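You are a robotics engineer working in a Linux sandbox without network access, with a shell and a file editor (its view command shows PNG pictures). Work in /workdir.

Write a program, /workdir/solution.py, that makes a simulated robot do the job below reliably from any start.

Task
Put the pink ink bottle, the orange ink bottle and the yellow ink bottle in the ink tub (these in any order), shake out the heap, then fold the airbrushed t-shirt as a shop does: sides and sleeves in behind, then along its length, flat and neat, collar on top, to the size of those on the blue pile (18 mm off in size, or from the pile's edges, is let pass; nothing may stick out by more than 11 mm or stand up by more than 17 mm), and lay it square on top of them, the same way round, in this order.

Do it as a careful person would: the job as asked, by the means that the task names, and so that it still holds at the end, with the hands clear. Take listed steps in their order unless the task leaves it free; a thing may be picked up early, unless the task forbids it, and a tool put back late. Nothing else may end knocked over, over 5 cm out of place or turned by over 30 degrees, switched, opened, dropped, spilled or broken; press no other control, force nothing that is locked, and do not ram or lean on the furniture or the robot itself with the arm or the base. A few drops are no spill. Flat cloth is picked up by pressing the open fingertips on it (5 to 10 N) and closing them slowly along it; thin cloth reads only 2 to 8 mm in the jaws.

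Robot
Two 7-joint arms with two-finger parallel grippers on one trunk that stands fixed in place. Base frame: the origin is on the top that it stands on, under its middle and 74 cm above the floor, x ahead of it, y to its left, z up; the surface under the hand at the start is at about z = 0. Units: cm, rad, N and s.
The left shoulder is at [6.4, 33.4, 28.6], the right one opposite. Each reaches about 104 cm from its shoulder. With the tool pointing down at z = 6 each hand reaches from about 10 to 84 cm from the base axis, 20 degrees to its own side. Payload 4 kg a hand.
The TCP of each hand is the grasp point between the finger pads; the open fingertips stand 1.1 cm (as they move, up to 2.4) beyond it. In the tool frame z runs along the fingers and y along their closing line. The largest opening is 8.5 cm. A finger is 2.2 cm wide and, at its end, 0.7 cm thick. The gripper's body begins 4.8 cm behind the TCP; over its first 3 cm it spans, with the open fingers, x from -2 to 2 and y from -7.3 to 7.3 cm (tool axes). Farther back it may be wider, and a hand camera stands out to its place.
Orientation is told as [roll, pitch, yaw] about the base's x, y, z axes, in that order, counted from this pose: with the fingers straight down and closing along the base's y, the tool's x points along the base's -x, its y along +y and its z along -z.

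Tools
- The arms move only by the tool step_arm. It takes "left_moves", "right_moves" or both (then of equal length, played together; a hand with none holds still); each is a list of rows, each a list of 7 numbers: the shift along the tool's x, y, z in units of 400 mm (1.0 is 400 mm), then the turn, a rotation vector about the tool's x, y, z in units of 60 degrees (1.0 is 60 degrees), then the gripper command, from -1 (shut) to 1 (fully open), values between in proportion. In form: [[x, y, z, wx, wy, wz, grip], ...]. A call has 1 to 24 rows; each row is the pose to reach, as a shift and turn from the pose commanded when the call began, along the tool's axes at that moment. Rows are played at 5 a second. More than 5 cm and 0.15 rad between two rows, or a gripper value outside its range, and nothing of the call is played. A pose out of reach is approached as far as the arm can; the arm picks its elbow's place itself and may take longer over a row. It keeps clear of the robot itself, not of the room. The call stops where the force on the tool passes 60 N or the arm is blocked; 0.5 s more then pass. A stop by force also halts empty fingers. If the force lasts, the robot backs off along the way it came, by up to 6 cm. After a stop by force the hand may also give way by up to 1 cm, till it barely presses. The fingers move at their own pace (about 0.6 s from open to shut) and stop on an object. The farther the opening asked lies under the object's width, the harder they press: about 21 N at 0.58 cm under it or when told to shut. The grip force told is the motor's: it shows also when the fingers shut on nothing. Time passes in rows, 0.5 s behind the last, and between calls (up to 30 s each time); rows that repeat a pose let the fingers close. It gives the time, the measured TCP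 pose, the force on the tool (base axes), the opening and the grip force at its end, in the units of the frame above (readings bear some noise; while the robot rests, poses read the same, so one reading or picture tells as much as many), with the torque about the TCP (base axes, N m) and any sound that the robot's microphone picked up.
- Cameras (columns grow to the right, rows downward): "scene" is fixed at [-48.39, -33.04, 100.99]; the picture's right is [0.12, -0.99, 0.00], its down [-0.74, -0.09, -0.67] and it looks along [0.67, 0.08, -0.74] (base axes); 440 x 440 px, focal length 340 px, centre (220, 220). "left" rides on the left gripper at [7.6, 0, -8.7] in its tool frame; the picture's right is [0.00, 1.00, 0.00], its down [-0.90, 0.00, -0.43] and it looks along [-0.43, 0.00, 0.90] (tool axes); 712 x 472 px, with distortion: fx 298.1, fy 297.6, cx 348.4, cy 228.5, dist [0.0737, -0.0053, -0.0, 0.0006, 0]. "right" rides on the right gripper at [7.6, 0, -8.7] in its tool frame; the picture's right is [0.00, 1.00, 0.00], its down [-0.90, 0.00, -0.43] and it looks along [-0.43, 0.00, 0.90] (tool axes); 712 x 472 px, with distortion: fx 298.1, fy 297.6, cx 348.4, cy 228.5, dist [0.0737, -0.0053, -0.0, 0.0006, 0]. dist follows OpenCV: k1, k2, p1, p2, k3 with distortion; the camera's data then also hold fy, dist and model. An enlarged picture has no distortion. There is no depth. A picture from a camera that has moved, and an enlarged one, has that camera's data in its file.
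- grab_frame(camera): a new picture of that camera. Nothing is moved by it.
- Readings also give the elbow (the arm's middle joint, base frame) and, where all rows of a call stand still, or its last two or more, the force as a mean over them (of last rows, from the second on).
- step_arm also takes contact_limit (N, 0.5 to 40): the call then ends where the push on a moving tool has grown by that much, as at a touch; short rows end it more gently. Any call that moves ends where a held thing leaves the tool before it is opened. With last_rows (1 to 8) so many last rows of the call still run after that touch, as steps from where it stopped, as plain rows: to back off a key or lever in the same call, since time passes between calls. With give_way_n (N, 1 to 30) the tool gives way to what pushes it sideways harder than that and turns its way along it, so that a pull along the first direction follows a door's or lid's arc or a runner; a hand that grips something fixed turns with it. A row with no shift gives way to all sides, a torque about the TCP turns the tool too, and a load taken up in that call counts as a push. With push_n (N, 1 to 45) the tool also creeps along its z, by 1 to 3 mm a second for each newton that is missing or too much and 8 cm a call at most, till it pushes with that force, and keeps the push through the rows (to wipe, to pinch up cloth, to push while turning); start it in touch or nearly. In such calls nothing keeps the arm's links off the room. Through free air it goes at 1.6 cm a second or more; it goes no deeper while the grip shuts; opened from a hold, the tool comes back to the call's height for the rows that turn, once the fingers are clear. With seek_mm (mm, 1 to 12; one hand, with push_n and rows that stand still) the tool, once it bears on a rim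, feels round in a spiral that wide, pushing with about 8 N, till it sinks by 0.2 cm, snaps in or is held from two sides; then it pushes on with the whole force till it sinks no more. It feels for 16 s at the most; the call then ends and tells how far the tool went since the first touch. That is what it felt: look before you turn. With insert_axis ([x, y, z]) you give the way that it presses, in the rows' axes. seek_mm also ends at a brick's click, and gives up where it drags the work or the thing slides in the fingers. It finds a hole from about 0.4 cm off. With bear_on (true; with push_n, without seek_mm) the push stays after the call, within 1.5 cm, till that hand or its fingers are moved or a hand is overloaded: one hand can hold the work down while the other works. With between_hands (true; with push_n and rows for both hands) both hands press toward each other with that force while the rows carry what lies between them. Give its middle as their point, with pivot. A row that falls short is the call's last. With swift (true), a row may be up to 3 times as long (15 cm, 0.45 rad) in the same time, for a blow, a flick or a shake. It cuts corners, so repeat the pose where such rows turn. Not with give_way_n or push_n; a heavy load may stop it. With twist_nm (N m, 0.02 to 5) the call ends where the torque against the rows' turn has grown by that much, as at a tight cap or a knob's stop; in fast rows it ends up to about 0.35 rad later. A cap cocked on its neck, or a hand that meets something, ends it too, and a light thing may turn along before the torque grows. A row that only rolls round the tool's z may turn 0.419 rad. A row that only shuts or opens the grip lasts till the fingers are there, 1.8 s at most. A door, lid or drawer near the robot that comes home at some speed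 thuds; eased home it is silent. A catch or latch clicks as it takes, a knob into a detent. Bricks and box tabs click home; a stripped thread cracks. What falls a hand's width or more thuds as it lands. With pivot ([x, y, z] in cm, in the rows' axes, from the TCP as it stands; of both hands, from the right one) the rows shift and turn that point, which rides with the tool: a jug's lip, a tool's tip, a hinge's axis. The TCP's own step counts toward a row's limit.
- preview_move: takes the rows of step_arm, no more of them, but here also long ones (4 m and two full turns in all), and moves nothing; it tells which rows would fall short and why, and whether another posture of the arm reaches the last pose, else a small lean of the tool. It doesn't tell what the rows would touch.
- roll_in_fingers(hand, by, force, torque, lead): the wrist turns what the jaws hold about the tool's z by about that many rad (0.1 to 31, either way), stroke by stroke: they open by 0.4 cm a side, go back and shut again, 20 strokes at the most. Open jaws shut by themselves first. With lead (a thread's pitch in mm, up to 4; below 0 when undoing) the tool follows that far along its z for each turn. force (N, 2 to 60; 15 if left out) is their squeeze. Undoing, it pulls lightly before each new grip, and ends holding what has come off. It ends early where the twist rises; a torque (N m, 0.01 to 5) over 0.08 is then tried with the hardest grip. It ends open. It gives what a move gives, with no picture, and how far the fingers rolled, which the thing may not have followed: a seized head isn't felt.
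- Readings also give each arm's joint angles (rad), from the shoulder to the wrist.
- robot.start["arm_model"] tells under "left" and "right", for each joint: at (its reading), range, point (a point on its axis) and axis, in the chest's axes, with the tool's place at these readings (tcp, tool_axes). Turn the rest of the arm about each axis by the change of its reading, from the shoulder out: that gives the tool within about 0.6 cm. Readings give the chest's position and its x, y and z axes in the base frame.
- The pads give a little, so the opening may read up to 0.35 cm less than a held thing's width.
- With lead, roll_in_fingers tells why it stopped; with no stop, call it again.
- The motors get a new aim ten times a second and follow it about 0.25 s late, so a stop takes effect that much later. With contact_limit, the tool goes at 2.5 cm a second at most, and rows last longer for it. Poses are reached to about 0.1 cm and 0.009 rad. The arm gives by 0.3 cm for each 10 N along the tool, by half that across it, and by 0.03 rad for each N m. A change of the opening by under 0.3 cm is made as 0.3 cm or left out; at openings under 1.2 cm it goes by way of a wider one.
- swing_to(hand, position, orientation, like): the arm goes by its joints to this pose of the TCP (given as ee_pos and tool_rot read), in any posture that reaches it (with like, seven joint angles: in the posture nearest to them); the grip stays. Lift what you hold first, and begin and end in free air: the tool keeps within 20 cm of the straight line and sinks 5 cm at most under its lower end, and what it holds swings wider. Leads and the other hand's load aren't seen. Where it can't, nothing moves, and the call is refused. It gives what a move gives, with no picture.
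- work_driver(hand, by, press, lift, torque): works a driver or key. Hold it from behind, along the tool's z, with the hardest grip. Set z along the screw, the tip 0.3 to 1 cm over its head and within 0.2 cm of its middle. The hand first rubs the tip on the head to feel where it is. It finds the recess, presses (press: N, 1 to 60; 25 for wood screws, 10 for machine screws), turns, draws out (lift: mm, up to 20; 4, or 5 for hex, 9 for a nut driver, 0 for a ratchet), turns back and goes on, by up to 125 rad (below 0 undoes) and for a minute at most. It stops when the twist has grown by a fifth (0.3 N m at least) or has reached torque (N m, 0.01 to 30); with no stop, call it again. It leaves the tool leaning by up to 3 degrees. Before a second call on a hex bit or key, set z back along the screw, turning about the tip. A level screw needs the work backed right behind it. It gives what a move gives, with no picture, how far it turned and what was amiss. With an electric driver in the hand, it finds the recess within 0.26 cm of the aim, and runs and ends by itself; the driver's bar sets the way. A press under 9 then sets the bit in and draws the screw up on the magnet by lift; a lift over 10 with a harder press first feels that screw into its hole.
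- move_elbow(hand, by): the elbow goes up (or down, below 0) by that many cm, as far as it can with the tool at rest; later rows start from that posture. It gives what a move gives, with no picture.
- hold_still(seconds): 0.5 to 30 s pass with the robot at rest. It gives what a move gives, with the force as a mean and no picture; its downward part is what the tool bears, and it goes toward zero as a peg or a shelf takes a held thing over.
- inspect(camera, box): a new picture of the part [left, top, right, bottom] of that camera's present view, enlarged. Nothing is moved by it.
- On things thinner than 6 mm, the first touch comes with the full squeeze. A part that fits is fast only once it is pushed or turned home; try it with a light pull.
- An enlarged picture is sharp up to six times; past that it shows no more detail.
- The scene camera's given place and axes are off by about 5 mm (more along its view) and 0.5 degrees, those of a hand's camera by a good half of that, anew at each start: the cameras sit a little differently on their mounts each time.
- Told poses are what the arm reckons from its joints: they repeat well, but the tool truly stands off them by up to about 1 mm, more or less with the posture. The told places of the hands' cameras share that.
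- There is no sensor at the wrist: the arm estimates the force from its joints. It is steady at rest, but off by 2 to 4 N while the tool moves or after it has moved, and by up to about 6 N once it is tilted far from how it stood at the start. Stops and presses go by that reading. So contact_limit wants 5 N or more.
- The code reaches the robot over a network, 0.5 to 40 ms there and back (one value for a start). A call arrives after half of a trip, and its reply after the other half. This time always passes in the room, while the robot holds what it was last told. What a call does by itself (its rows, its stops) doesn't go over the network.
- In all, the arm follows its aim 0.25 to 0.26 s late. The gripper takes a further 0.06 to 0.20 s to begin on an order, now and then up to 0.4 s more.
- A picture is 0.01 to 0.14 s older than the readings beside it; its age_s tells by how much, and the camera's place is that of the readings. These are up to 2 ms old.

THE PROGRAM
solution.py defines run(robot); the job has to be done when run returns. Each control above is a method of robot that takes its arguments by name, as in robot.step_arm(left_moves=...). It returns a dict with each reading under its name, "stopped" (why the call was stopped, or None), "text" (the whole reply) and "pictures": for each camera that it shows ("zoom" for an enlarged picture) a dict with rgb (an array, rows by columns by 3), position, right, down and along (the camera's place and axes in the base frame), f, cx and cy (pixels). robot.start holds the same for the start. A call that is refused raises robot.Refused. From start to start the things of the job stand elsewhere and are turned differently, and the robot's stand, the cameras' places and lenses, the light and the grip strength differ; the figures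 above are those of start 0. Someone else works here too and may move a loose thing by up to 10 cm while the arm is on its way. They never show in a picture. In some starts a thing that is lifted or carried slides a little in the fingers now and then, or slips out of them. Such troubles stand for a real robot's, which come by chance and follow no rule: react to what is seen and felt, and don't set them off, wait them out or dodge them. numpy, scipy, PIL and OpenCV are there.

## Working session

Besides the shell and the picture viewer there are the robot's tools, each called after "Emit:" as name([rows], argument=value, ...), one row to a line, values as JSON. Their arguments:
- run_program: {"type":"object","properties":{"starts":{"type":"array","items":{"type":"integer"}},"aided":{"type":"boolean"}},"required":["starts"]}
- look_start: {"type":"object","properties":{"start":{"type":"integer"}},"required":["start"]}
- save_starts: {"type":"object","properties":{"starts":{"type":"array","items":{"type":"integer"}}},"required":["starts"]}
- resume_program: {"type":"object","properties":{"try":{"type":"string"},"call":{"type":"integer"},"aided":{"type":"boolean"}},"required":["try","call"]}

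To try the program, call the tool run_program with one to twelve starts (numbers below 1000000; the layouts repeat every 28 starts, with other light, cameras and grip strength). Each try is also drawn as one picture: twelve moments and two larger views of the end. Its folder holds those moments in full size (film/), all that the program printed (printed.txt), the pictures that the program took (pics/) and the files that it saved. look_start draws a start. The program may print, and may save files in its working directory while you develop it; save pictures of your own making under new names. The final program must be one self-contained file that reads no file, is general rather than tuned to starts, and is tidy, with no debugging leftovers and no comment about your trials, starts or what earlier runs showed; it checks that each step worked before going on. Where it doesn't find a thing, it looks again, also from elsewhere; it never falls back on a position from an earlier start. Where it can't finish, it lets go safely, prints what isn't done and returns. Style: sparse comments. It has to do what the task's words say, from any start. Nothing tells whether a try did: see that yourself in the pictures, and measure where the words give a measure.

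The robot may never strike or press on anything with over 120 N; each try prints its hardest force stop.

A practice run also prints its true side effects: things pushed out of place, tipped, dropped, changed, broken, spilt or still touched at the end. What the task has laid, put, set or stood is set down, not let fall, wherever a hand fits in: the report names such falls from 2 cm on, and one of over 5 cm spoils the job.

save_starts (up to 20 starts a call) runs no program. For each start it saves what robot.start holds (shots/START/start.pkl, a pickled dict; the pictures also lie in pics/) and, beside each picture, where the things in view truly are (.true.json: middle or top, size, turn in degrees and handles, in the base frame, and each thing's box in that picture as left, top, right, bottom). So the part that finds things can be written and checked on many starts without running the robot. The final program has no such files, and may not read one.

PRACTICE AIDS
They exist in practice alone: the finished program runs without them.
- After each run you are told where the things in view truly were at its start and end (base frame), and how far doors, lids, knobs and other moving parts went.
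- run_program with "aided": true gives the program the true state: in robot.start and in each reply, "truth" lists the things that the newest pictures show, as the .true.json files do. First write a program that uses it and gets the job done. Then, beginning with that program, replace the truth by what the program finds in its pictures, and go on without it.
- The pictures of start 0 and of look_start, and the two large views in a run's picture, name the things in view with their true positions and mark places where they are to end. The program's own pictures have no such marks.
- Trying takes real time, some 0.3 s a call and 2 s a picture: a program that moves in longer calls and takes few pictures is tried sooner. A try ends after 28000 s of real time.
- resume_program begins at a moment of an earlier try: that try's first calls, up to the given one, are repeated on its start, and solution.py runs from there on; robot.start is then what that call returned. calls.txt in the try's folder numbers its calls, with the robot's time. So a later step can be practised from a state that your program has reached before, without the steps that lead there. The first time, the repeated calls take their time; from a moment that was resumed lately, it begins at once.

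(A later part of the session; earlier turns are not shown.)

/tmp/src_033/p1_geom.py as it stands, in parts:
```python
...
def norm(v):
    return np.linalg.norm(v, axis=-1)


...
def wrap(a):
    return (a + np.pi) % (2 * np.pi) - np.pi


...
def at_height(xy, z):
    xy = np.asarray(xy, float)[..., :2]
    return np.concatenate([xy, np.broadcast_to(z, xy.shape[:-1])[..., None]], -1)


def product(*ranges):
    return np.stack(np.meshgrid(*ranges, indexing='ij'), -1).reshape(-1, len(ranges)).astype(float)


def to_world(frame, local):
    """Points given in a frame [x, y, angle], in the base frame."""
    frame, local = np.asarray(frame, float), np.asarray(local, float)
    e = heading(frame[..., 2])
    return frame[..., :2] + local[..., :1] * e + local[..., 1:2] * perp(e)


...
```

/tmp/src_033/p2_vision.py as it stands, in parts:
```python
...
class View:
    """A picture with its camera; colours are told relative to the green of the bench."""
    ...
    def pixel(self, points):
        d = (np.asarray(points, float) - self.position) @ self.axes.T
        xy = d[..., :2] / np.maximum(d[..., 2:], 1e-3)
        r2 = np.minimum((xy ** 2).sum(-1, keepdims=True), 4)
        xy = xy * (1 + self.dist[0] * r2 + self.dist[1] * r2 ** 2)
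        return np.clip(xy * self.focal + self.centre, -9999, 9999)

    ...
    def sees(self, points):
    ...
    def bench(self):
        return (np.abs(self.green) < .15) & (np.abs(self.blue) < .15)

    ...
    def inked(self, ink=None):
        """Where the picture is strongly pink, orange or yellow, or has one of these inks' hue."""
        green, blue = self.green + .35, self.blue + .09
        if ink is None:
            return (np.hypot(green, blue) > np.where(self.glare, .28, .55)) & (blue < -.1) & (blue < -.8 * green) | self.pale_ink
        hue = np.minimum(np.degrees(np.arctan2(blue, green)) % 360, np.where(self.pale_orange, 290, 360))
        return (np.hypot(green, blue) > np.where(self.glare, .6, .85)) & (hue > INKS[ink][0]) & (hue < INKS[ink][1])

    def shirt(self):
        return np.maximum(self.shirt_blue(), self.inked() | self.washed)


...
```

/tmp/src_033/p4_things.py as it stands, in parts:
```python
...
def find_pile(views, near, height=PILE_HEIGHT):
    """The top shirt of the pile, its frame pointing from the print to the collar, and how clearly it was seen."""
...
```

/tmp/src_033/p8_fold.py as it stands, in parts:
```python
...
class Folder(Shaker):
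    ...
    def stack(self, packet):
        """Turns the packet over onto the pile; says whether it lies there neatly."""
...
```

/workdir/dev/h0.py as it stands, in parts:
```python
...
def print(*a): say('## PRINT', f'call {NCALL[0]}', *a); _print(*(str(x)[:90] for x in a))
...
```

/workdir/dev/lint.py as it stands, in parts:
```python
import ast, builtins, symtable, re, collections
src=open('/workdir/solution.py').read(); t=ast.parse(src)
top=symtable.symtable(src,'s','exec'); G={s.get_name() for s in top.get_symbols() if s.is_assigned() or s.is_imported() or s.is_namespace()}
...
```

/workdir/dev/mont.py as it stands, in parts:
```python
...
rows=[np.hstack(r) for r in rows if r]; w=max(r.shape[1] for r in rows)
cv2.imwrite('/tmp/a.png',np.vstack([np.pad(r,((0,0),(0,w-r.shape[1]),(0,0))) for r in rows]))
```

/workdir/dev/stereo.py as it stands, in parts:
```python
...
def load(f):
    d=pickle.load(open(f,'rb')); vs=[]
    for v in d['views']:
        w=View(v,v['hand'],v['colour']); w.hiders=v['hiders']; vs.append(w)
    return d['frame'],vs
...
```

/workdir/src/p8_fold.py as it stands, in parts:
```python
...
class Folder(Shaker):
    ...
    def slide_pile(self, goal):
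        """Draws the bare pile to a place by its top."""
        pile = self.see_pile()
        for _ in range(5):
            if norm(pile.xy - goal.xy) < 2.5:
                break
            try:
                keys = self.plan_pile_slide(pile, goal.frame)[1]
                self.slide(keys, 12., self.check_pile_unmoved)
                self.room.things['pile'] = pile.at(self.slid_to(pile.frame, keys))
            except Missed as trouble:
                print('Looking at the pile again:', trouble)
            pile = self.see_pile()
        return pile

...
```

```bash
cd /workdir; cat > /tmp/meas.py <<'E'
import sys, json, glob, numpy as np, cv2
sys.path.insert(0,'/workdir'); from solution import *
np.set_printoptions(precision=1,suppress=True,linewidth=200)
END={56:(9.9,-74.9),57:(20.8,-80.7),59:(32.9,79.9),61:(21.5,-71.3),63:(76.3,37.1),65:(58.4,42.4),68:(39.1,80.7),73:(8.7,-86.8),76:(29.3,83.2),77:(34.8,81.0),80:(67.9,32.3)}
TRUE={56:(10.4,-73.6,-98),59:(32.9,79.6,86),61:(21.9,-71.,-92),76:(29.4,83.8,89)}
LAST={56:'449_right',57:'419_right',59:'504_left',61:'322_right',63:'740_left',65:'588_left',68:'670_left',73:'378_right',76:'454_left',77:'285_left',80:'503_left'}
def view(f):
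    c=json.load(open(f[:-4]+'.json')); c['rgb']=cv2.imread(f)[...,::-1].copy(); return View(c,'left' if 'left' in f else 'right')
def sil(v,fr,z):
    g=np.stack(np.meshgrid(np.arange(-18,18,.09),np.arange(18,-18,-.09)),-1); px=v.pixel(at_height(to_world(fr,g),z)).astype(np.float32)
    im=cv2.remap(v.rgb,px[...,0],px[...,1],cv2.INTER_LINEAR); m=cv2.remap((np.asarray(v.shirt())>.5).astype(np.uint8)|v.inked().astype(np.uint8)|(v.light<4.1)&~v.bench(),px[...,0],px[...,1],cv2.INTER_NEAREST)
    m=ndimage.binary_opening(ndimage.binary_fill_holes(m>0),iterations=4); l,_=ndimage.label(m); m=l==l[200,200]; return im,m,g
def edges(m,g):
    rows=[(g[i,m[i],0].min(),g[i,m[i],0].max()) for i in range(400) if abs(g[i,0,1])<8.5 and m[i].any()]
    cols=[(g[m[:,j],j,1].min(),g[m[:,j],j,1].max()) for j in range(400) if abs(g[0,j,0])<9.5 and m[:,j].any()]
    r,c=np.array(rows),np.array(cols); e=np.array([np.median(r[:,0]),np.percentile(r[:,1],80),np.median(c[:,0]),np.median(c[:,1])])
    ext=np.array([g[m][:,0].min(),g[m][:,0].max(),g[m][:,1].min(),g[m][:,1].max()]); return e,ext
tiles=[]
for s,xy in END.items():
    v=view(f'runs/033_start{s}/pics/{LAST[s]}.png'); top,mt=find_pile([v],np.array(xy),7.)
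    fr=top.frame.copy()
    if s in TRUE:
        a=np.radians(TRUE[s][2]); a=fr[2]+wrap(4*(a-fr[2]))/4; fr=np.array([*TRUE[s][:2],a])
    im,m,g=sil(v,fr,5.4); e,ext=edges(m,g)
    for f in sorted(glob.glob(f'runs/033_start{s}/pics/*t.png')):
        n=int(f.split('/')[-1][:3])
        if n<30: continue
        b=view(f); 
        if b.sees(at_height(np.array(xy)+15*product([-1,1],[-1,1]),4.)).all() and norm(b.position[:2]-xy)<28:
            p,pm=find_pile([b],np.array(xy))
            if pm>.4: break
    _,bm,_=sil(b,p.frame,2.9); be,bext=edges(bm,g)
    print(s,'size',np.array([e[1]-e[0],e[3]-e[2]]),'bare',np.array([be[1]-be[0],be[3]-be[2]]),'edges',e,'out',np.abs(ext-e),'bare out',np.abs(bext-be),'pile moved %.1f turned %.0f'%(norm(fr[:2]-p.xy),np.degrees(wrap(fr[2]-p.frame[2]))),'true' if s in TRUE else '')
    im=im[...,::-1].copy()
    for d,col in((0,(255,255,255)),(1.8,(0,0,255))): cv2.rectangle(im,(int(200-(12.2+d)/.09),int(200-(10.75+d)/.09)),(int(200+(12.2+d)/.09),int(200+(10.75+d)/.09)),col,1)
    cv2.putText(im,f'{s} '+('true pile' if s in TRUE else 'fitted'),(5,18),0,.6,(0,0,255),2); tiles.append(im)
im=sil(b,p.frame,2.9)[0][...,::-1].copy()
for d,col in((0,(255,255,255)),(1.8,(0,0,255))): cv2.rectangle(im,(int(200-(12.2+d)/.09),int(200-(10.75+d)/.09)),(int(200+(12.2+d)/.09),int(200+(10.75+d)/.09)),col,1)
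cv2.putText(im,'bare pile',(5,18),0,.6,(0,0,255),2); tiles.append(im)
cv2.imwrite('/tmp/a.png',np.vstack([np.hstack(tiles[i:i+4]) for i in (0,4,8)]))
E
python /tmp/meas.py
```

```text
56 size [23.9 21. ] bare [22.9 21. ] edges [-11.6  12.3 -12.    9. ] out [0.4 0.5 0.3 0.4] bare out [0.6 0.2 0.3 0.3] pile moved 0.2 turned -1 true
57 size [23.9 21. ] bare [23. 21.] edges [-11.8  12.1 -10.4  10.5] out [0.4 0.5 0.6 0.4] bare out [0.5 0.1 0.2 0.3] pile moved 1.0 turned 3 
59 size [24.3 22.3] bare [23.4 20.8] edges [-11.2  13.2 -11.3  11. ] out [0.5 1.1 0.4 1.3] bare out [0.5 0.2 0.3 0.4] pile moved 1.7 turned 3 true
61 size [24.2 22. ] bare [23.3 21.2] edges [-11.6  12.6 -11.4  10.6] out [0.2 0.5 0.6 1. ] bare out [0.5 0.2 0.3 0.2] pile moved 0.7 turned 1 true
63 size [24.1 21.3] bare [23.4 21.3] edges [-11.9  12.2 -10.6  10.7] out [0.3 0.4 0.9 0.7] bare out [0.6 0.2 0.2 0.3] pile moved 2.1 turned -4 
65 size [23.6 20.2] bare [23.  20.9] edges [-11.4  12.1 -10.   10.2] out [0.3 0.8 1.  0.7] bare out [0.6 0.2 0.2 0.3] pile moved 0.2 turned -3 
68 size [24.7 21.5] bare [23.3 21. ] edges [-12.2  12.5 -10.6  10.9] out [0.6 0.2 1.3 0.6] bare out [0.6 0.2 0.3 0.3] pile moved 1.6 turned -3 
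73 size [24.2 21.1] bare [23.7 21.4] edges [-11.9  12.3 -10.5  10.5] out [0.4 0.5 0.9 0.4] bare out [0.5 0.1 0.2 0.3] pile moved 0.8 turned 1 
76 size [23.9 21.1] bare [22.9 21.1] edges [-11.4  12.5  -9.9  11.3] out [0.3 0.7 0.4 0.4] bare out [0.6 0.3 0.2 0.1] pile moved 0.5 turned 0 true
77 size [23.7 21.2] bare [23.4 20.9] edges [-11.6  12.1 -10.6  10.6] out [0.2 0.6 0.3 0.5] bare out [0.5 0.1 0.3 0.3] pile moved 1.3 turned -2 
80 size [24.3 20.7] bare [35.9 35.9] edges [-12.   12.3 -10.3  10.4] out [0.3 0.6 0.8 0.7] bare out [0. 0. 0. 0.] pile moved 58.3 turned -44 
```

View /tmp/a.png

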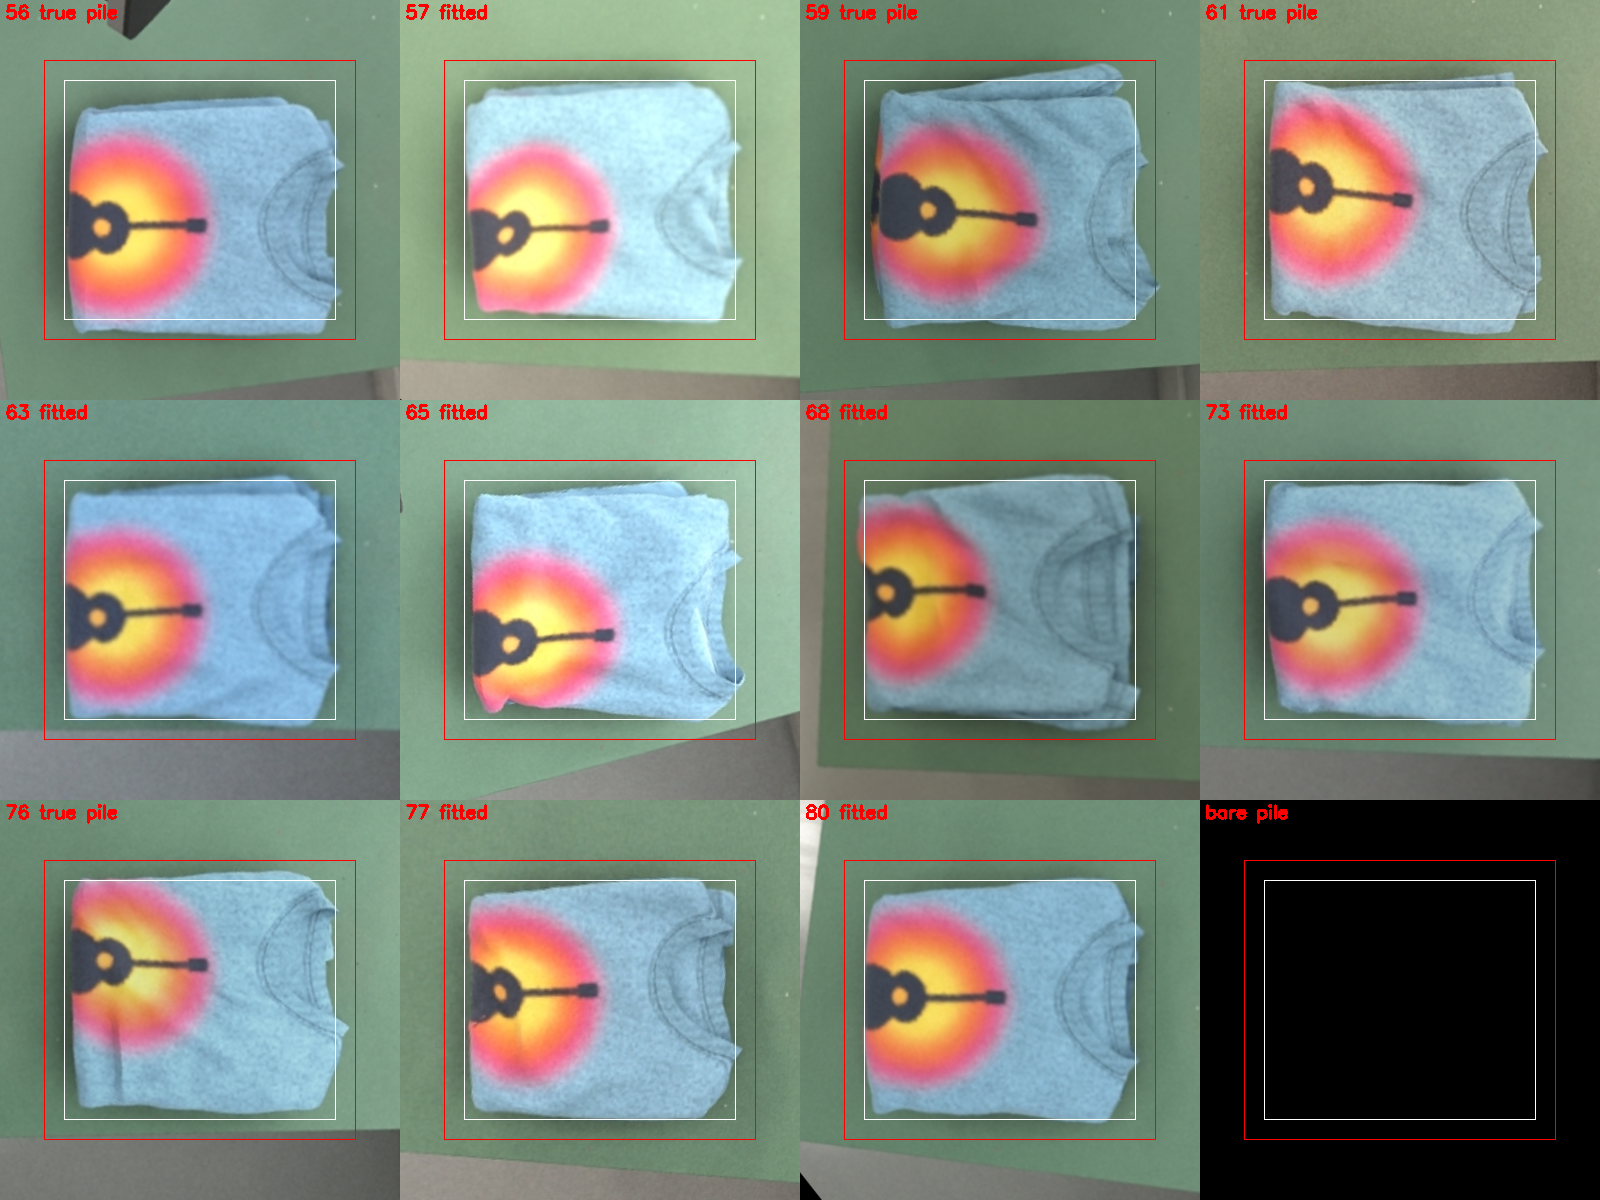

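```bash
cd /workdir; python - <<'E'
import glob,os,collections
R=collections.defaultdict(list)
for d in sorted(glob.glob('runs/*_*')):
    try:
        t0=os.stat(d+'/solution.py').st_mtime; t1=os.stat(d+'/pics').st_mtime; L=open(d+'/calls.txt').read().strip().split('\n')[-1].split(); rt=float(L[1])
        R[os.path.basename(d)[:3]].append((d.split('start')[-1],t1-t0,rt))
    except Exception as e: pass
for k,v in R.items():
    print(k,len(v),' '.join(f'{s}:{a/60:.0f}m/{b:.0f}s={a/max(b,1):.1f}' for s,a,b in v[:12]))
E
```

```text
003 1 0:5m/24s=13.4
004 12 0:5m/28s=10.8 1:5m/26s=11.3 10:5m/28s=11.0 13:5m/27s=11.4 14:4m/25s=10.0 17:5m/26s=11.2 2:4m/24s=10.2 20:5m/26s=11.1 3:5m/27s=10.4 5:5m/26s=11.0 7:5m/27s=11.9 9:5m/26s=11.2
005 12 0:23m/248s=5.5 1:23m/268s=5.2 13:4m/106s=2.3 14:24m/274s=5.3 17:17m/246s=4.3 2:22m/284s=4.5 20:13m/176s=4.5 24:24m/268s=5.4 3:25m/280s=5.4 4:25m/254s=5.8 5:18m/209s=5.1 8:22m/249s=5.4
006 3 1:0m/247s=0.0 5:0m/244s=0.0 8:0m/174s=0.0
007 12 0:30m/452s=4.0 1:32m/363s=5.3 13:35m/377s=5.6 14:31m/345s=5.4 17:31m/521s=3.6 2:3m/132s=1.5 20:30m/342s=5.3 24:31m/385s=4.8 3:37m/392s=5.7 4:33m/366s=5.4 5:35m/369s=5.7 8:32m/339s=5.8
008 12 0:41m/483s=5.1 1:40m/419s=5.8 13:44m/519s=5.0 14:54m/642s=5.0 17:42m/485s=5.2 2:49m/515s=5.7 20:51m/586s=5.2 24:49m/562s=5.3 3:42m/452s=5.5 4:31m/344s=5.4 5:35m/423s=5.0 8:41m/466s=5.3
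009 12 10:2m/86s=1.7 11:2m/66s=1.7 12:2m/71s=2.0 15:2m/80s=1.8 16:1m/47s=1.6 18:2m/66s=2.1 19:2m/89s=1.7 21:1m/63s=1.4 22:2m/75s=1.9 6:2m/74s=1.9 7:2m/59s=1.6 9:2m/65s=1.5
010 1 6:0m/20s=0.3
011 1 12:0m/20s=0.3
012 1 24:37m/546s=4.0
013 1 24:9m/602s=0.9
014 1 24:17m/658s=1.5
015 1 24:7m/708s=0.6
016 1 24:2m/642s=0.2
017 1 24:8m/696s=0.7
018 1 24:14m/680s=1.3
019 1 24:3m/664s=0.2
020 1 24:5m/569s=0.5
021 1 24:8m/698s=0.7
022 1 24:3m/676s=0.3
023 1 24:13m/902s=0.8
024 1 24:10m/769s=0.8
025 1 24:10m/743s=0.8
026 1 24:8m/757s=0.6
027 1 24:6m/833s=0.4
028 12 0:7m/323s=1.4 10:7m/301s=1.3 13:6m/282s=1.4 14:5m/244s=1.3 17:8m/323s=1.4 2:10m/436s=1.4 23:5m/240s=1.4 24:23m/906s=1.5 25:6m/253s=1.4 26:7m/323s=1.3 27:10m/400s=1.4 4:10m/437s=1.4
029 12 28:52m/635s=4.9 29:122m/1453s=5.0 30:69m/728s=5.7 31:63m/632s=5.9 32:68m/774s=5.3 35:77m/881s=5.2 36:5m/124s=2.3 38:117m/1371s=5.1 41:42m/473s=5.4 45:79m/913s=5.2 48:66m/669s=5.9 52:120m/1317s=5.5
030 12 116:6m/104s=3.3 144:5m/100s=3.2 172:6m/103s=3.3 200:3m/55s=3.7 228:3m/54s=3.8 256:7m/118s=3.4 284:6m/100s=3.4 312:6m/99s=3.4 32:8m/165s=2.9 4:6m/112s=3.2 60:6m/163s=2.3 88:6m/103s=3.4
031 12 33:90m/868s=6.2 36:13m/345s=2.2 37:81m/807s=6.0 39:67m/663s=6.0 41:112m/1108s=6.1 42:60m/660s=5.5 43:110m/990s=6.7 46:113m/1096s=6.2 47:78m/767s=6.1 51:111m/999s=6.7 52:110m/1185s=5.6 55:79m/828s=5.7
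032 12 36:101m/1116s=5.4 39:69m/738s=5.6 40:58m/638s=5.4 43:84m/858s=5.9 44:98m/1090s=5.4 46:78m/827s=5.7 49:105m/1130s=5.6 50:59m/639s=5.5 51:111m/1284s=5.2 53:66m/654s=6.1 54:100m/1095s=5.5 58:82m/851s=5.8
033 12 56:102m/1143s=5.3 57:85m/1070s=4.8 59:126m/1331s=5.7 61:71m/786s=5.4 63:139m/1528s=5.4 65:139m/1492s=5.6 66:197m/2169s=5.5 68:151m/1744s=5.2 73:84m/1046s=4.8 76:98m/1105s=5.3 77:56m/662s=5.1 80:90m/1036s=5.2
```

View /workdir/runs/033_start66/film.png

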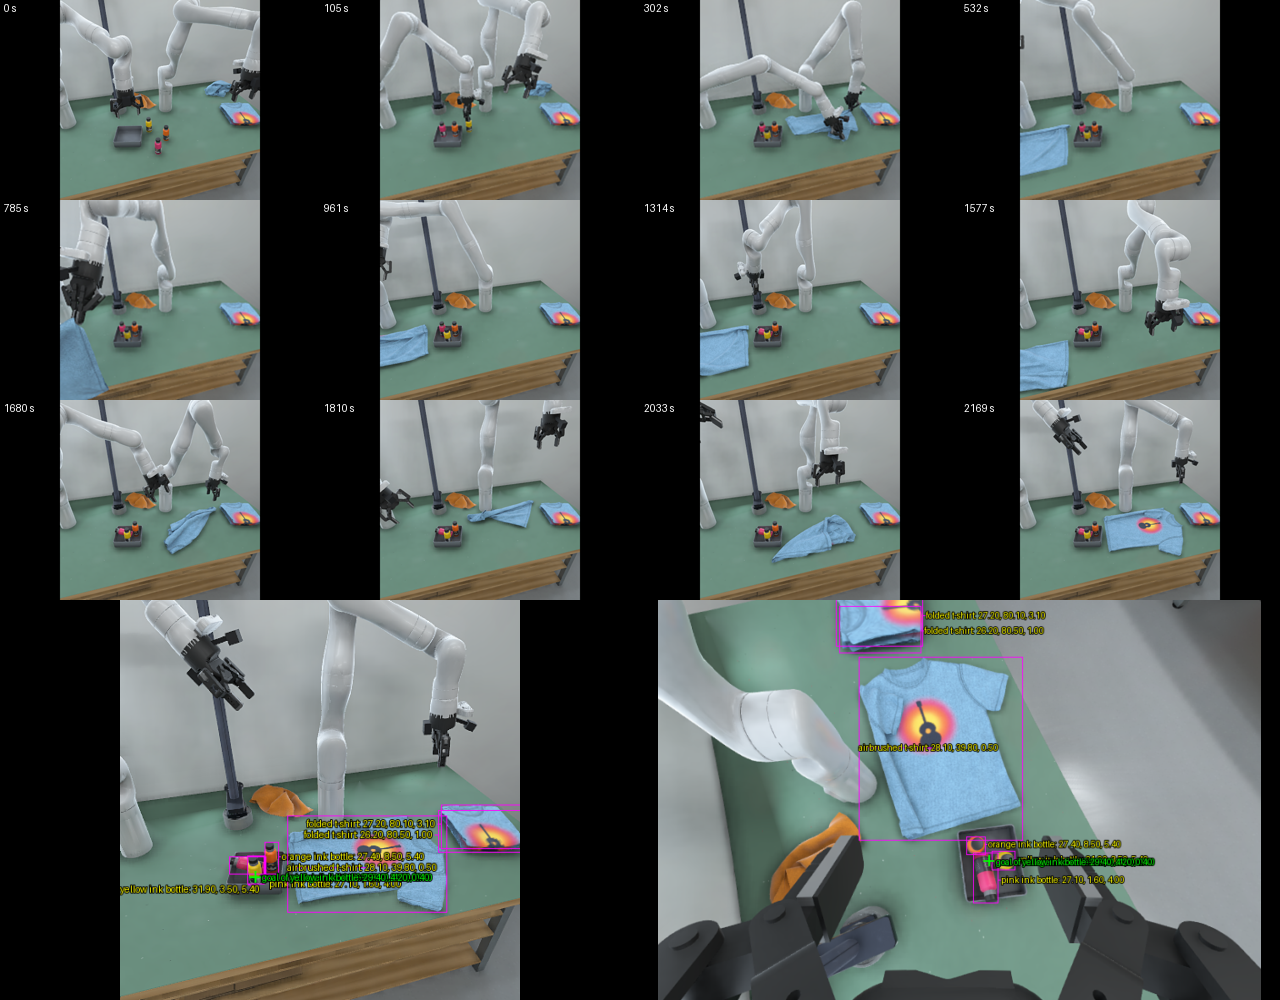

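```bash
cd /workdir; python - <<'E'
import glob,json,cv2,numpy as np
def calls(s): return [l.split() for l in open(f'runs/033_start{s}/calls.txt')]
for s,a,b in ((66,1560,1690),(68,320,590)):
    C=calls(s); print(s,[(c[0],c[1],c[3]) for c in C if a<float(c[1])<b and c[3]!='step_arm'])
    n=[int(c[0]) for c in C if a<float(c[1])<b]; print(n[0],n[-1],[f.split('/')[-1][:-4] for f in sorted(glob.glob(f'runs/033_start{s}/pics/*.png')) if n[0]<=int(f.split('/')[-1][:3])<=n[-1]+60])
E
sed -n '/^class Lay/,/^def places/p' solution.py
```

```text
66 [('505', '1574.1', 'swing_to'), ('507', '1577.0', 'grab_frame'), ('508', '1577.1', 'grab_frame'), ('510', '1585.8', 'swing_to'), ('512', '1592.0', 'swing_to'), ('513', '1592.0', 'grab_frame'), ('522', '1613.8', 'grab_frame'), ('523', '1613.9', 'grab_frame'), ('526', '1620.0', 'grab_frame'), ('533', '1633.6', 'grab_frame'), ('534', '1633.7', 'grab_frame'), ('536', '1637.1', 'grab_frame'), ('538', '1639.3', 'grab_frame'), ('539', '1639.3', 'grab_frame'), ('541', '1643.7', 'grab_frame'), ('552', '1679.5', 'grab_frame'), ('553', '1679.6', 'grab_frame'), ('555', '1687.2', 'swing_to')]
502 556 ['511_right', '512_scene', '514_left', '519_left', '532_right', '533_scene', '539_left', '553_right', '554_scene', '559_left', '568_left', '569_scene', '572_left', '579_left', '580_scene', '582_right', '584_right', '585_scene', '587_left', '598_right', '599_scene', '604_left', '615_left', '616_scene']
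68 [('114', '328.5', 'grab_frame'), ('115', '328.6', 'grab_frame'), ('117', '340.6', 'swing_to'), ('119', '346.8', 'swing_to'), ('120', '346.8', 'grab_frame'), ('131', '387.2', 'swing_to'), ('133', '389.8', 'grab_frame'), ('134', '389.9', 'grab_frame'), ('137', '412.4', 'swing_to'), ('138', '412.4', 'grab_frame'), ('148', '442.8', 'grab_frame'), ('149', '442.9', 'grab_frame'), ('152', '454.9', 'grab_frame'), ('163', '489.8', 'grab_frame'), ('164', '489.9', 'grab_frame'), ('166', '492.9', 'grab_frame'), ('168', '506.7', 'swing_to'), ('170', '509.8', 'grab_frame'), ('181', '543.3', 'grab_frame'), ('182', '543.4', 'grab_frame'), ('184', '555.2', 'swing_to'), ('186', '561.0', 'swing_to'), ('187', '561.1', 'grab_frame')]
111 195 ['113_left', '125_left', '126_scene', '131_right', '142_right', '143_scene', '149_left', '164_right', '165_scene', '170_left', '181_left', '182_scene', '185_left', '197_left', '198_scene', '200_left', '204_left', '216_left', '217_scene', '222_left', '234_left', '235_scene', '239_right', '252_left', '253_scene']
class Lay:
    """Lifting held cloth, carrying it and letting it down along a way (rows x, z) in a frame.

    drop is how far the cloth hangs down, turn how far the hold is turned while carried (None: as suits the arm).
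    The fingers end tilted backward by the tilt, and go on by the stroke after letting go."""

    def __init__(self, starts, frame, turn, drop, way, tilt=0., stroke=0.):
        self.starts, self.frame, self.turn, self.drop, self.way = starts, frame, turn, drop, way
        self.tilt, self.stroke = tilt, stroke
        self.carry, self.rows, self.score = None, None, -np.inf

    def carry_keys(self, room, bulge):
        """The keys up to where the cloth hangs ready, and the hanging cloth's gap from the robot and the bench's edge."""
        here, ready = middle(self.starts), to_world(self.frame, [self.way[0, 0], 0.])
        halfway = (here + ready) / 2
        via = halfway + bulge * unit(halfway - np.mean([SHOULDER[hand][:2] for hand in self.starts], 0))
        t = np.array([0, 0, 0, .1, .32, .55, .78, 1])[:, None]
        path, keys = (1 - t) ** 2 * here + 2 * t * (1 - t) * via + t * t * ready, {}
        for hand, start in self.starts.items():
            keys[hand] = k = np.repeat(changed(start, opening=0.)[None], len(t), 0)
            if self.turn is None:
                k[:, :2] += path - here
                k[:, 3] = azimuth(hand, path) + (1 - .7 * t[:, 0]) * (start[3] - azimuth(hand, start))
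            else:
                k[:, :2] += to_world(at_height(path, t[:, 0] * self.turn), tips_of(start) - here) - tips_of(start)
                k[:, 3] += t[:, 0] * self.turn
        ends = [k[2:, :2] for k in keys.values()]
        sheet = np.linspace(ends[0], ends[-1], 7)
        sheet = np.linspace(sheet[:, :-1], sheet[:, 1:], 3)
        below = [thing.height for thing in room.things.values() if thing.height < 12 and thing.distance(sheet).min() < 12]
        height = min(max(self.drop + 2.5 + 1.3 * max(below, default=0.), self.way[0, 1] + 1), 76.)
        for k in keys.values():
            k[1:, 2] = np.maximum(k[0, 2], [min(k[0, 2], 8) + 6, .5 * height, .92 * height] + [height] * 4)
        tall = min(room.things[name].distance(sheet).min() for name in (*HANDS, 'mast'))
        return keys, min(tall - 6, room.wall_gap(sheet).min() - 4, 3 - room.bench.distance(sheet).max(), 0) - .4 * len(below)

    def descent_keys(self, room, ready):
        """The keys down to where the hands let go, and one more for the end of the stroke."""
        way = np.vstack([self.way, self.way[-1] + [self.stroke + 1, .3]])
        path, keys = to_world(self.frame, way * [1, 0]), {}
        for hand, s in ready.items():
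            keys[hand] = k = np.repeat(s[None], len(path) + 1, 0)
            k[1:, :3] = at_height(path + s[:2] - middle(ready), way[:, 1])
            if self.turn is None:
                k[:, 3] += azimuth(hand, k) - azimuth(hand, s)
        tilt = -self.tilt * np.minimum(np.linspace(0, 1.15, len(path) + 1), 1)[:, None] * heading(self.frame[2])
        return with_leans(room, keys, (0,), {hand: tilt + self.pitch(hand, k) for hand, k in keys.items()})

    def pitch(self, hand, keys):
        """The leans that keep a folded edge level in the jaws: those about the closing line that it was taken with."""
        start = self.starts.get(hand)
        return 0. if start is None or not self.tilt else start[4:6] @ heading(start[3]) * heading(keys[..., 3])

    def rate_descent(self, rig, keys):
        margin = rig.margin(subdivide(keys), alone=len(keys) == 1).min()
        askew = max(norm(k[-2, 4:6] + self.tilt * heading(self.frame[2]) - self.pitch(hand, k[-2])) for hand, k in keys.items())
        return 1.5 * min(margin - 2, 0) - 3 * askew if margin > -.3 else -np.inf

    def work_out(self, rig, span=None):
        """Finds the best way, and scores it: 0 if nothing is tight."""
        room, best = rig.room, -np.inf
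        for bulge in (0, 16, 32, -16):
            keys, clear = self.carry_keys(room, bulge)
            if clear < -9 or clear - .01 * abs(bulge) < best:
                continue
            keys = with_leans(room, keys, (0, 1), {hand: self.pitch(hand, k) for hand, k in keys.items()})
            margin = rig.margin(subdivide(keys), alone=len(keys) == 1).min()
            score = clear - .01 * abs(bulge) + 1.5 * min(margin - 2, 0)
            if margin > -.3 and score > best:
                self.carry, best = keys, score
        if self.carry is not None:
            ready = {hand: k[-1] for hand, k in self.carry.items()}
            keys = self.descent_keys(room, spread_to(ready, span) if span else ready)
            best += self.rate_descent(rig, keys)
            self.rows = subdivide({hand: np.vstack([self.carry[hand], keys[hand]]) for hand in keys})
        return best


def places(reach, footprint, frames=None):
```

```bash
cd /workdir; sed -n '/^def places/,/^class Routes/p' solution.py; sed -n '/    def take(/,/    def slide(/p' solution.py
```

```text
def places(reach, footprint, frames=None):
    """The frames where a footprint (rows x, y, give) fits on the bench, and how well."""
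    frames = reach.frames if frames is None else frames
    space = np.full(len(frames), 4.)
    for x, y, give in footprint[np.argsort(-norm(footprint[:, :2]))]:
        space = np.minimum(space, reach.free(to_world(frames, [x, y]), give))
        frames, space = frames[space > -2.5], space[space > -2.5]
    return frames, space + 2 * np.minimum(space - 1, 0)


def distinct(frames, score, count, apart=5.):
    """The indices of the best frames that are not alike."""
    score, found = score.copy(), []
    while len(found) < count and len(score) and score.max() > -40:
        found.append(score.argmax())
        best = frames[found[-1]]
        score[(norm(frames[:, :2] - best[:2]) < apart) & (np.abs(wrap(frames[:, 2] - best[2])) < apart / 25)] = -np.inf
    return found


def lay_places(reach, orders, drop, footprint, later, span, side, stroke, neat):
    """Yields the hands, the run, the frames, the hands' ends and the scores of the lays that the rasters allow.

    The footprint is given in the lay's frame with the first of the hands at +y; side -1 is its mirror image.
    later(frames, side) tells how easy the next step is from there. A short run crumples the cloth's far end."""
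    for run, cost in ((drop + 3, 0.), (.76 * drop, 14. if neat else 3.5)):
        tracks = product(np.arange(-.6 * drop, stroke + 1, 5.), [-span / 2 - 1, span / 2 + 1], [30.])
        frames, base = places(reach, np.maximum(np.vstack([footprint * [1, side, 1], tracks]), [-run, -99, 0]))
        if not len(frames):
            continue
        ease, back = later(frames, side), heading(frames[:, 2])
        base = base - cost + np.minimum(ease, 5) - 5 + np.minimum(ease - 1, 0)
        for hands in orders:
            ends = {hand: to_world(frames, [0, sign * side * span / 2]) for hand, sign in zip(hands, (1, -1))}
            ease = [reach.of(hand, xy - share * run * back, z) for hand, xy in ends.items()
                    for share, z in ((0, 3), (.55, .5 * drop), (1, drop + 6))]
            ease += [*reach.tall(np.linspace(ends[hands[0]], ends[hands[-1]], 9) - run * back, 11. if span else -2.)]
            if len(hands) == 2:
                ease += [uncrossed(ends['left'] - s * back, ends['right'] - s * back) for s in (0, run)]
            ease = np.min(ease, 0)
            yield hands, run, frames, ends, base + np.minimum(ease, 5) + 2 * np.minimum(ease - 2, 0)


def plan_lay(rig, reach, holds, drop, footprint, later, span=0., sides=(1,), stroke=0., neat=False):
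    """Chooses a hold, a place for the cloth and the way there."""
    options, orders = [], sorted({tuple(starts) for _, starts in holds})
    if not holds:
        raise Failed('the shirt is out of reach')
    for side in sides:
        for hands, run, frames, ends, base in lay_places(reach, orders, drop, footprint, later, span, side, stroke, neat):
            for hold_score, starts in (hold for hold in holds if tuple(hold[1]) == hands):
                score = base + hold_score - .025 * norm(frames[:, :2] - run * heading(frames[:, 2]) - middle(starts))
                if span:
                    turn = turn_between(starts, ends)
                    roll = np.max([np.abs(starts[hand][3] + turn - azimuth(hand, ends[hand])) for hand in hands], 0)
                    score -= .7 * np.abs(turn) + 25 * np.maximum(roll - 2.4, 0)
                options += [(score[i], Lay(starts, frames[i], turn[i] if span else None, drop, drawing(drop, run), stroke=stroke))
                            for i in distinct(frames, score, 6)]
    best = None
    for score, lay in sorted(options, key=lambda option: -option[0])[:24]:
        if score < (best.score + 1 if best else -40):
            break
        lay.score = score + lay.work_out(rig, span)
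        if lay.score > (best.score if best else -40):
            best = lay
    if best is None:
        raise Failed('no place to lay the shirt')
    return best


def riding(s, frames):
    """The states of a hand that keeps its place on a thing which moves through these frames."""
    turns = frames[:, 2] - frames[0, 2]
    keys = np.repeat(s[..., None, :], len(frames), -2)
    keys[..., :2] = to_world(frames, to_local(frames[0], keys))
    keys[..., 3] += turns
    keys[..., 4:6] = to_world(at_height(0 * frames[:, :2], turns), keys[..., 4:6])
    return keys


def plan_slide(room, frames, spots, z, ignore=()):
    """The score and the keys of hands that press on these spots of a thing and take it through the frames."""
    def ways(hand, spot):
        xy = to_world(frames[0], spot)
        yaw, lean = product(azimuth(hand, xy) + np.arange(-2.4, 2.5, .3), np.arange(-.6, .61, .15)).T
        leans, tip = lean[:, None] * heading(yaw), tip_length(8.)
        keys = riding(state(xy - tip * leans, z + tip * np.cos(lean) + .9 * np.abs(np.sin(lean)), yaw, leans, 8.), frames)
        margin = room.margin(hand, keys, ignore=ignore).min(1)
        score = np.minimum(margin, 5) - 99 * (margin < 0) - 6 * np.abs(lean) - .3 * np.abs(keys[..., 3] - azimuth(hand, keys)).max(1)
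        return [(score[i], keys[i]) for i in np.argsort(-score)[:6]]

    options = []
    for hands in (HANDS, HANDS[::-1]):
        for choice in itertools.product(*map(ways, hands, spots)):
            keys = {hand: k for hand, (_, k) in zip(hands, choice)}
            gap = arm_gap(*(posture(hand, k)[1] for hand, k in keys.items())).min() if len(keys) == 2 else 9.
            options.append((min(score for score, _ in choice) + min(gap - 3, 0) - 99 * (gap < 0), keys))
    return max(options, key=lambda option: option[0])


class Routes:
    def take(self, lay, **how):
        self.approach(lay.starts)
        if len(lay.starts) == 1:
            self.clear_way(*next(iter(lay.rows.items())), lay.drop)
        self.pinch(lay.starts, **how)

    def lay_down(self, lay, shake=False, span=None):
        rig, hands = self.rig, list(lay.starts)
        rig.glide(rig.script(*hands).to({hand: keys[1:] for hand, keys in lay.carry.items()}))
        if span:
            self.stretch(lay, span)
        if shake:
            self.shake(hands)
        keys = lay.descent_keys(self.room, {hand: rig.aim[hand] for hand in hands})
        rig.glide(rig.script(*hands).to({hand: k[1:-1] for hand, k in keys.items()}))
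        self.release(hands, heading(lay.frame[2]) * (lay.stroke > 0), lay.stroke)

    def slide(self, keys, push, check):
```

```bash
cd /workdir; python - <<'E'
import glob,cv2,numpy as np
T=[]
for s,ns in ((66,['533_scene','554_scene','569_scene','580_scene','585_scene','599_scene']),(68,['126_scene','143_scene','165_scene','182_scene','198_scene','217_scene'])):
    for n in ns:
        im=cv2.imread(f'runs/033_start{s}/pics/{n}.png')[110:440,:440]; cv2.putText(im,f'{s} {n}',(5,18),0,.6,(0,0,255),2); T.append(im)
cv2.imwrite('/tmp/a.png',np.vstack([np.hstack(T[i:i+3]) for i in (0,3,6,9)]))
E
grep -n "drop" solution.py | sed -n 1,60p | cut -c1-190; sed -n '/    def shake(/,/    def take(/p' solution.py
```

```text
1593:def drawing(drop, run):
1595:    back = np.minimum(run, [run, .74 * drop + 2, .44 * drop + 2, .14 * drop + 2, 1.5, 0.])
1596:    return np.column_stack([-back, [drop + 1.5, .8 * drop + 1, .5 * drop + 1, .15 * drop + 2, 3.4, 3.]])
1608:    drop is how far the cloth hangs down, turn how far the hold is turned while carried (None: as suits the arm).
1611:    def __init__(self, starts, frame, turn, drop, way, tilt=0., stroke=0.):
1612:        self.starts, self.frame, self.turn, self.drop, self.way = starts, frame, turn, drop, way
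1635:        height = min(max(self.drop + 2.5 + 1.3 * max(below, default=0.), self.way[0, 1] + 1), 76.)
1703:def lay_places(reach, orders, drop, footprint, later, span, side, stroke, neat):
1708:    for run, cost in ((drop + 3, 0.), (.76 * drop, 14. if neat else 3.5)):
1709:        tracks = product(np.arange(-.6 * drop, stroke + 1, 5.), [-span / 2 - 1, span / 2 + 1], [30.])
1718:                    for share, z in ((0, 3), (.55, .5 * drop), (1, drop + 6))]
1726:def plan_lay(rig, reach, holds, drop, footprint, later, span=0., sides=(1,), stroke=0., neat=False):
1732:        for hands, run, frames, ends, base in lay_places(reach, orders, drop, footprint, later, span, side, stroke, neat):
1739:                options += [(score[i], Lay(starts, frames[i], turn[i] if span else None, drop, drawing(drop, run), stroke=stroke))
1958:    def clear_way(self, hand, rows, drop):
1960:        cloth = np.concatenate([changed(rows[::3], (0, 0, -share * drop))[:, :3] for share in (.3, .6, .9)])
1968:            self.clear_way(*next(iter(lay.rows.items())), lay.drop)
2054:    def plan_line(self, holds, drop=58.):
2056:            return self.homeward(frames, self.reach.of_pair(frames, [[0, 0], [8 - drop, 0]]))
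2058:        return plan_lay(self.rig, self.reach, holds, drop, LINE * [drop / 58, 1, 1], later)
2076:        drop, half = 38. if span > 48 else 46., span / 2 + 2
2077:        half_print = ((1, half, 0), (1, half / 2, 0), (-.3 * drop, .8 * half, 1), (-.6 * drop, 17, 1), (-.9 * drop, 9, 3))
2084:        lay = plan_lay(self.rig, self.reach, self.corner_holds(tips), drop, footprint, later, span, (1, -1))
2177:                self.clear_way(holding[0], lay.rows[holding[0]], lay.drop)
2512:        drop = LENGTH / 2 - 2.5
2513:        way = np.array([[-drop - 4, drop + 3], [-drop - 4, drop + .5], [-.85 * drop - 3, .85 * drop], [-.6 * drop - 2, .6 * drop],
2514:                        [-.3 * drop - 1, .3 * drop + 2], [-2, 4.4], [0, 3.8]]) + [0, pile.height - .2]
2516:        return Lay(starts, frame, turn, drop + 1, way, .3, STROKE)
    def shake(self, hands):
        script = self.rig.script(*hands)
        for _ in range(2):
            script.by((0, 0, -9), step=14).wait(1).by((0, 0, 9), step=14).wait(1)
        if self.rig.margin(script, alone=len(hands) == 1).min() > -.3:
            self.rig.play(script, swift=True)

    def clear_way(self, hand, rows, drop):
        """Takes the idle arm out of the way of a hand's rows and of the cloth that hangs from it."""
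        cloth = np.concatenate([changed(rows[::3], (0, 0, -share * drop))[:, :3] for share in (.3, .6, .9)])
        self.rig.make_room(OTHER[hand], rows, cloth)
        if arm_gap(posture(hand, rows)[1], self.rig.balls(OTHER[hand])).min() < -.5:
            raise Failed('the arms are in each other\'s way')

    def take(self, lay, **how):
```

View /tmp/a.png

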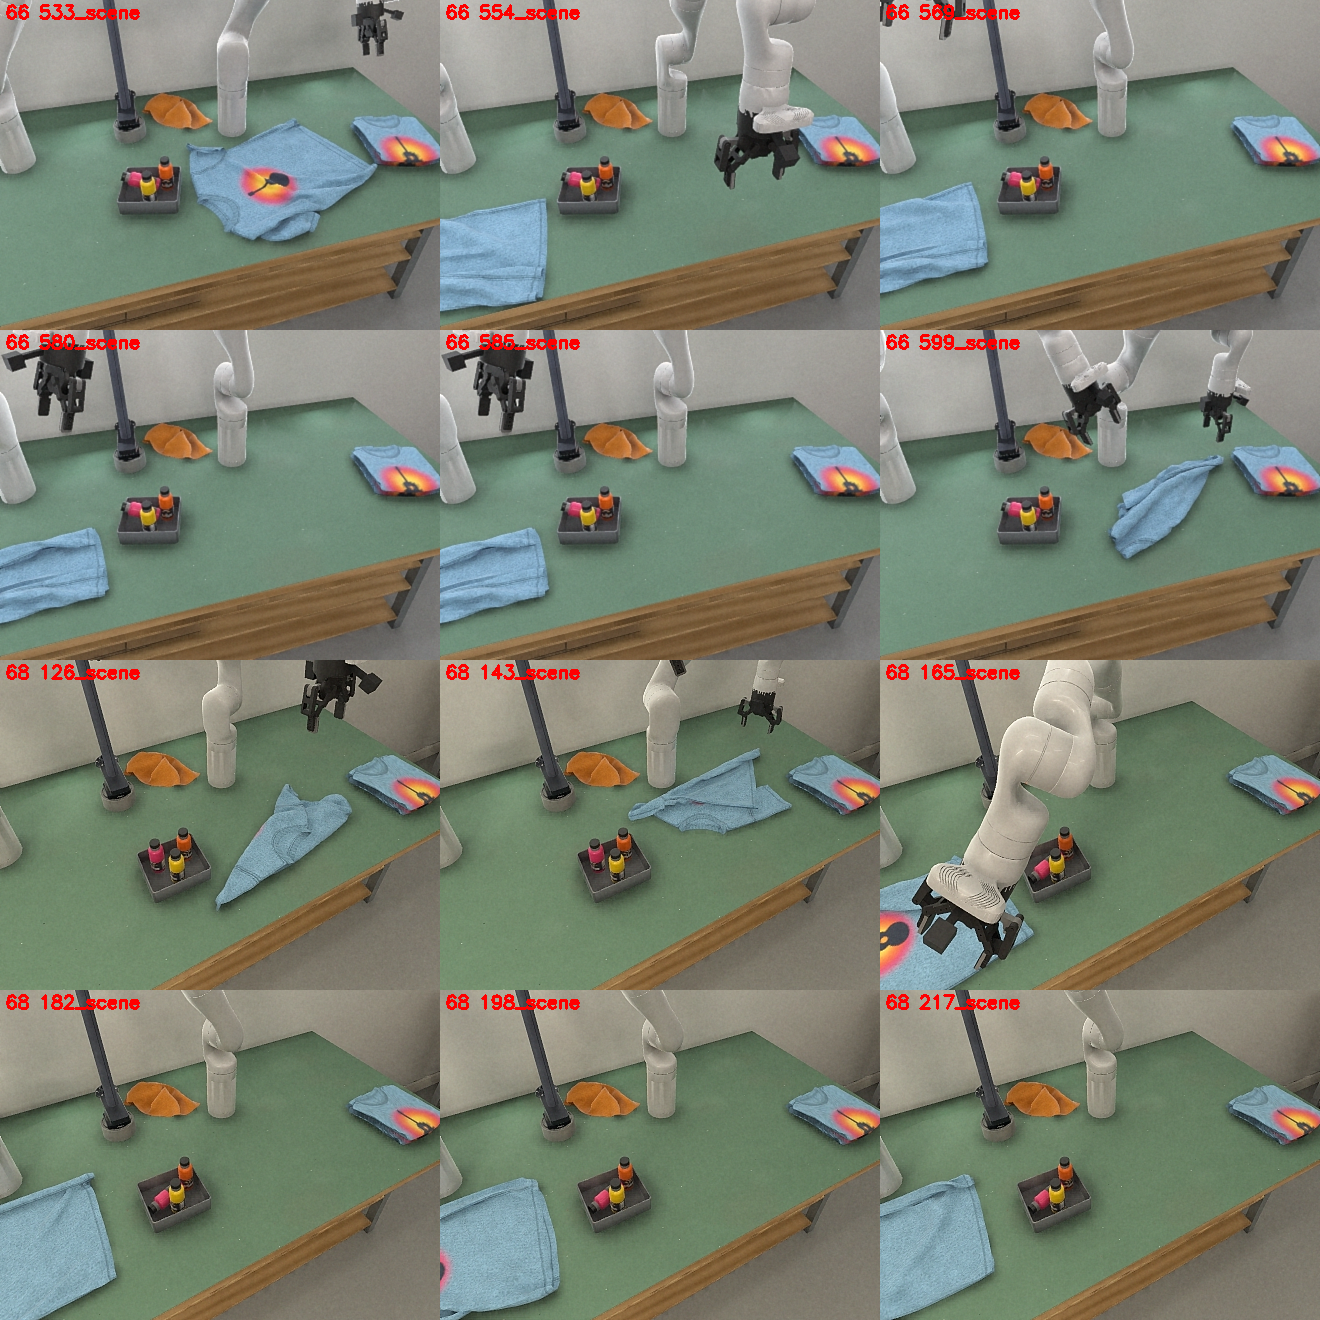

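```bash
cd /workdir; python - <<'E'
import glob,cv2,numpy as np
T=[]
for f in sorted(glob.glob('runs/033_start66/pics/*scene.png')):
    n=int(f.split('/')[-1][:3])
    if 60<n<540:
        im=cv2.resize(cv2.imread(f)[170:400,:400],(300,172),interpolation=cv2.INTER_AREA); cv2.putText(im,str(n),(5,18),0,.6,(0,0,255),2); T.append(im)
T+=[0*T[0]]*(-len(T)%6)
cv2.imwrite('/tmp/a.png',np.vstack([np.hstack(T[i:i+6]) for i in range(0,len(T),6)]))
E
```

```text
(no output)
```

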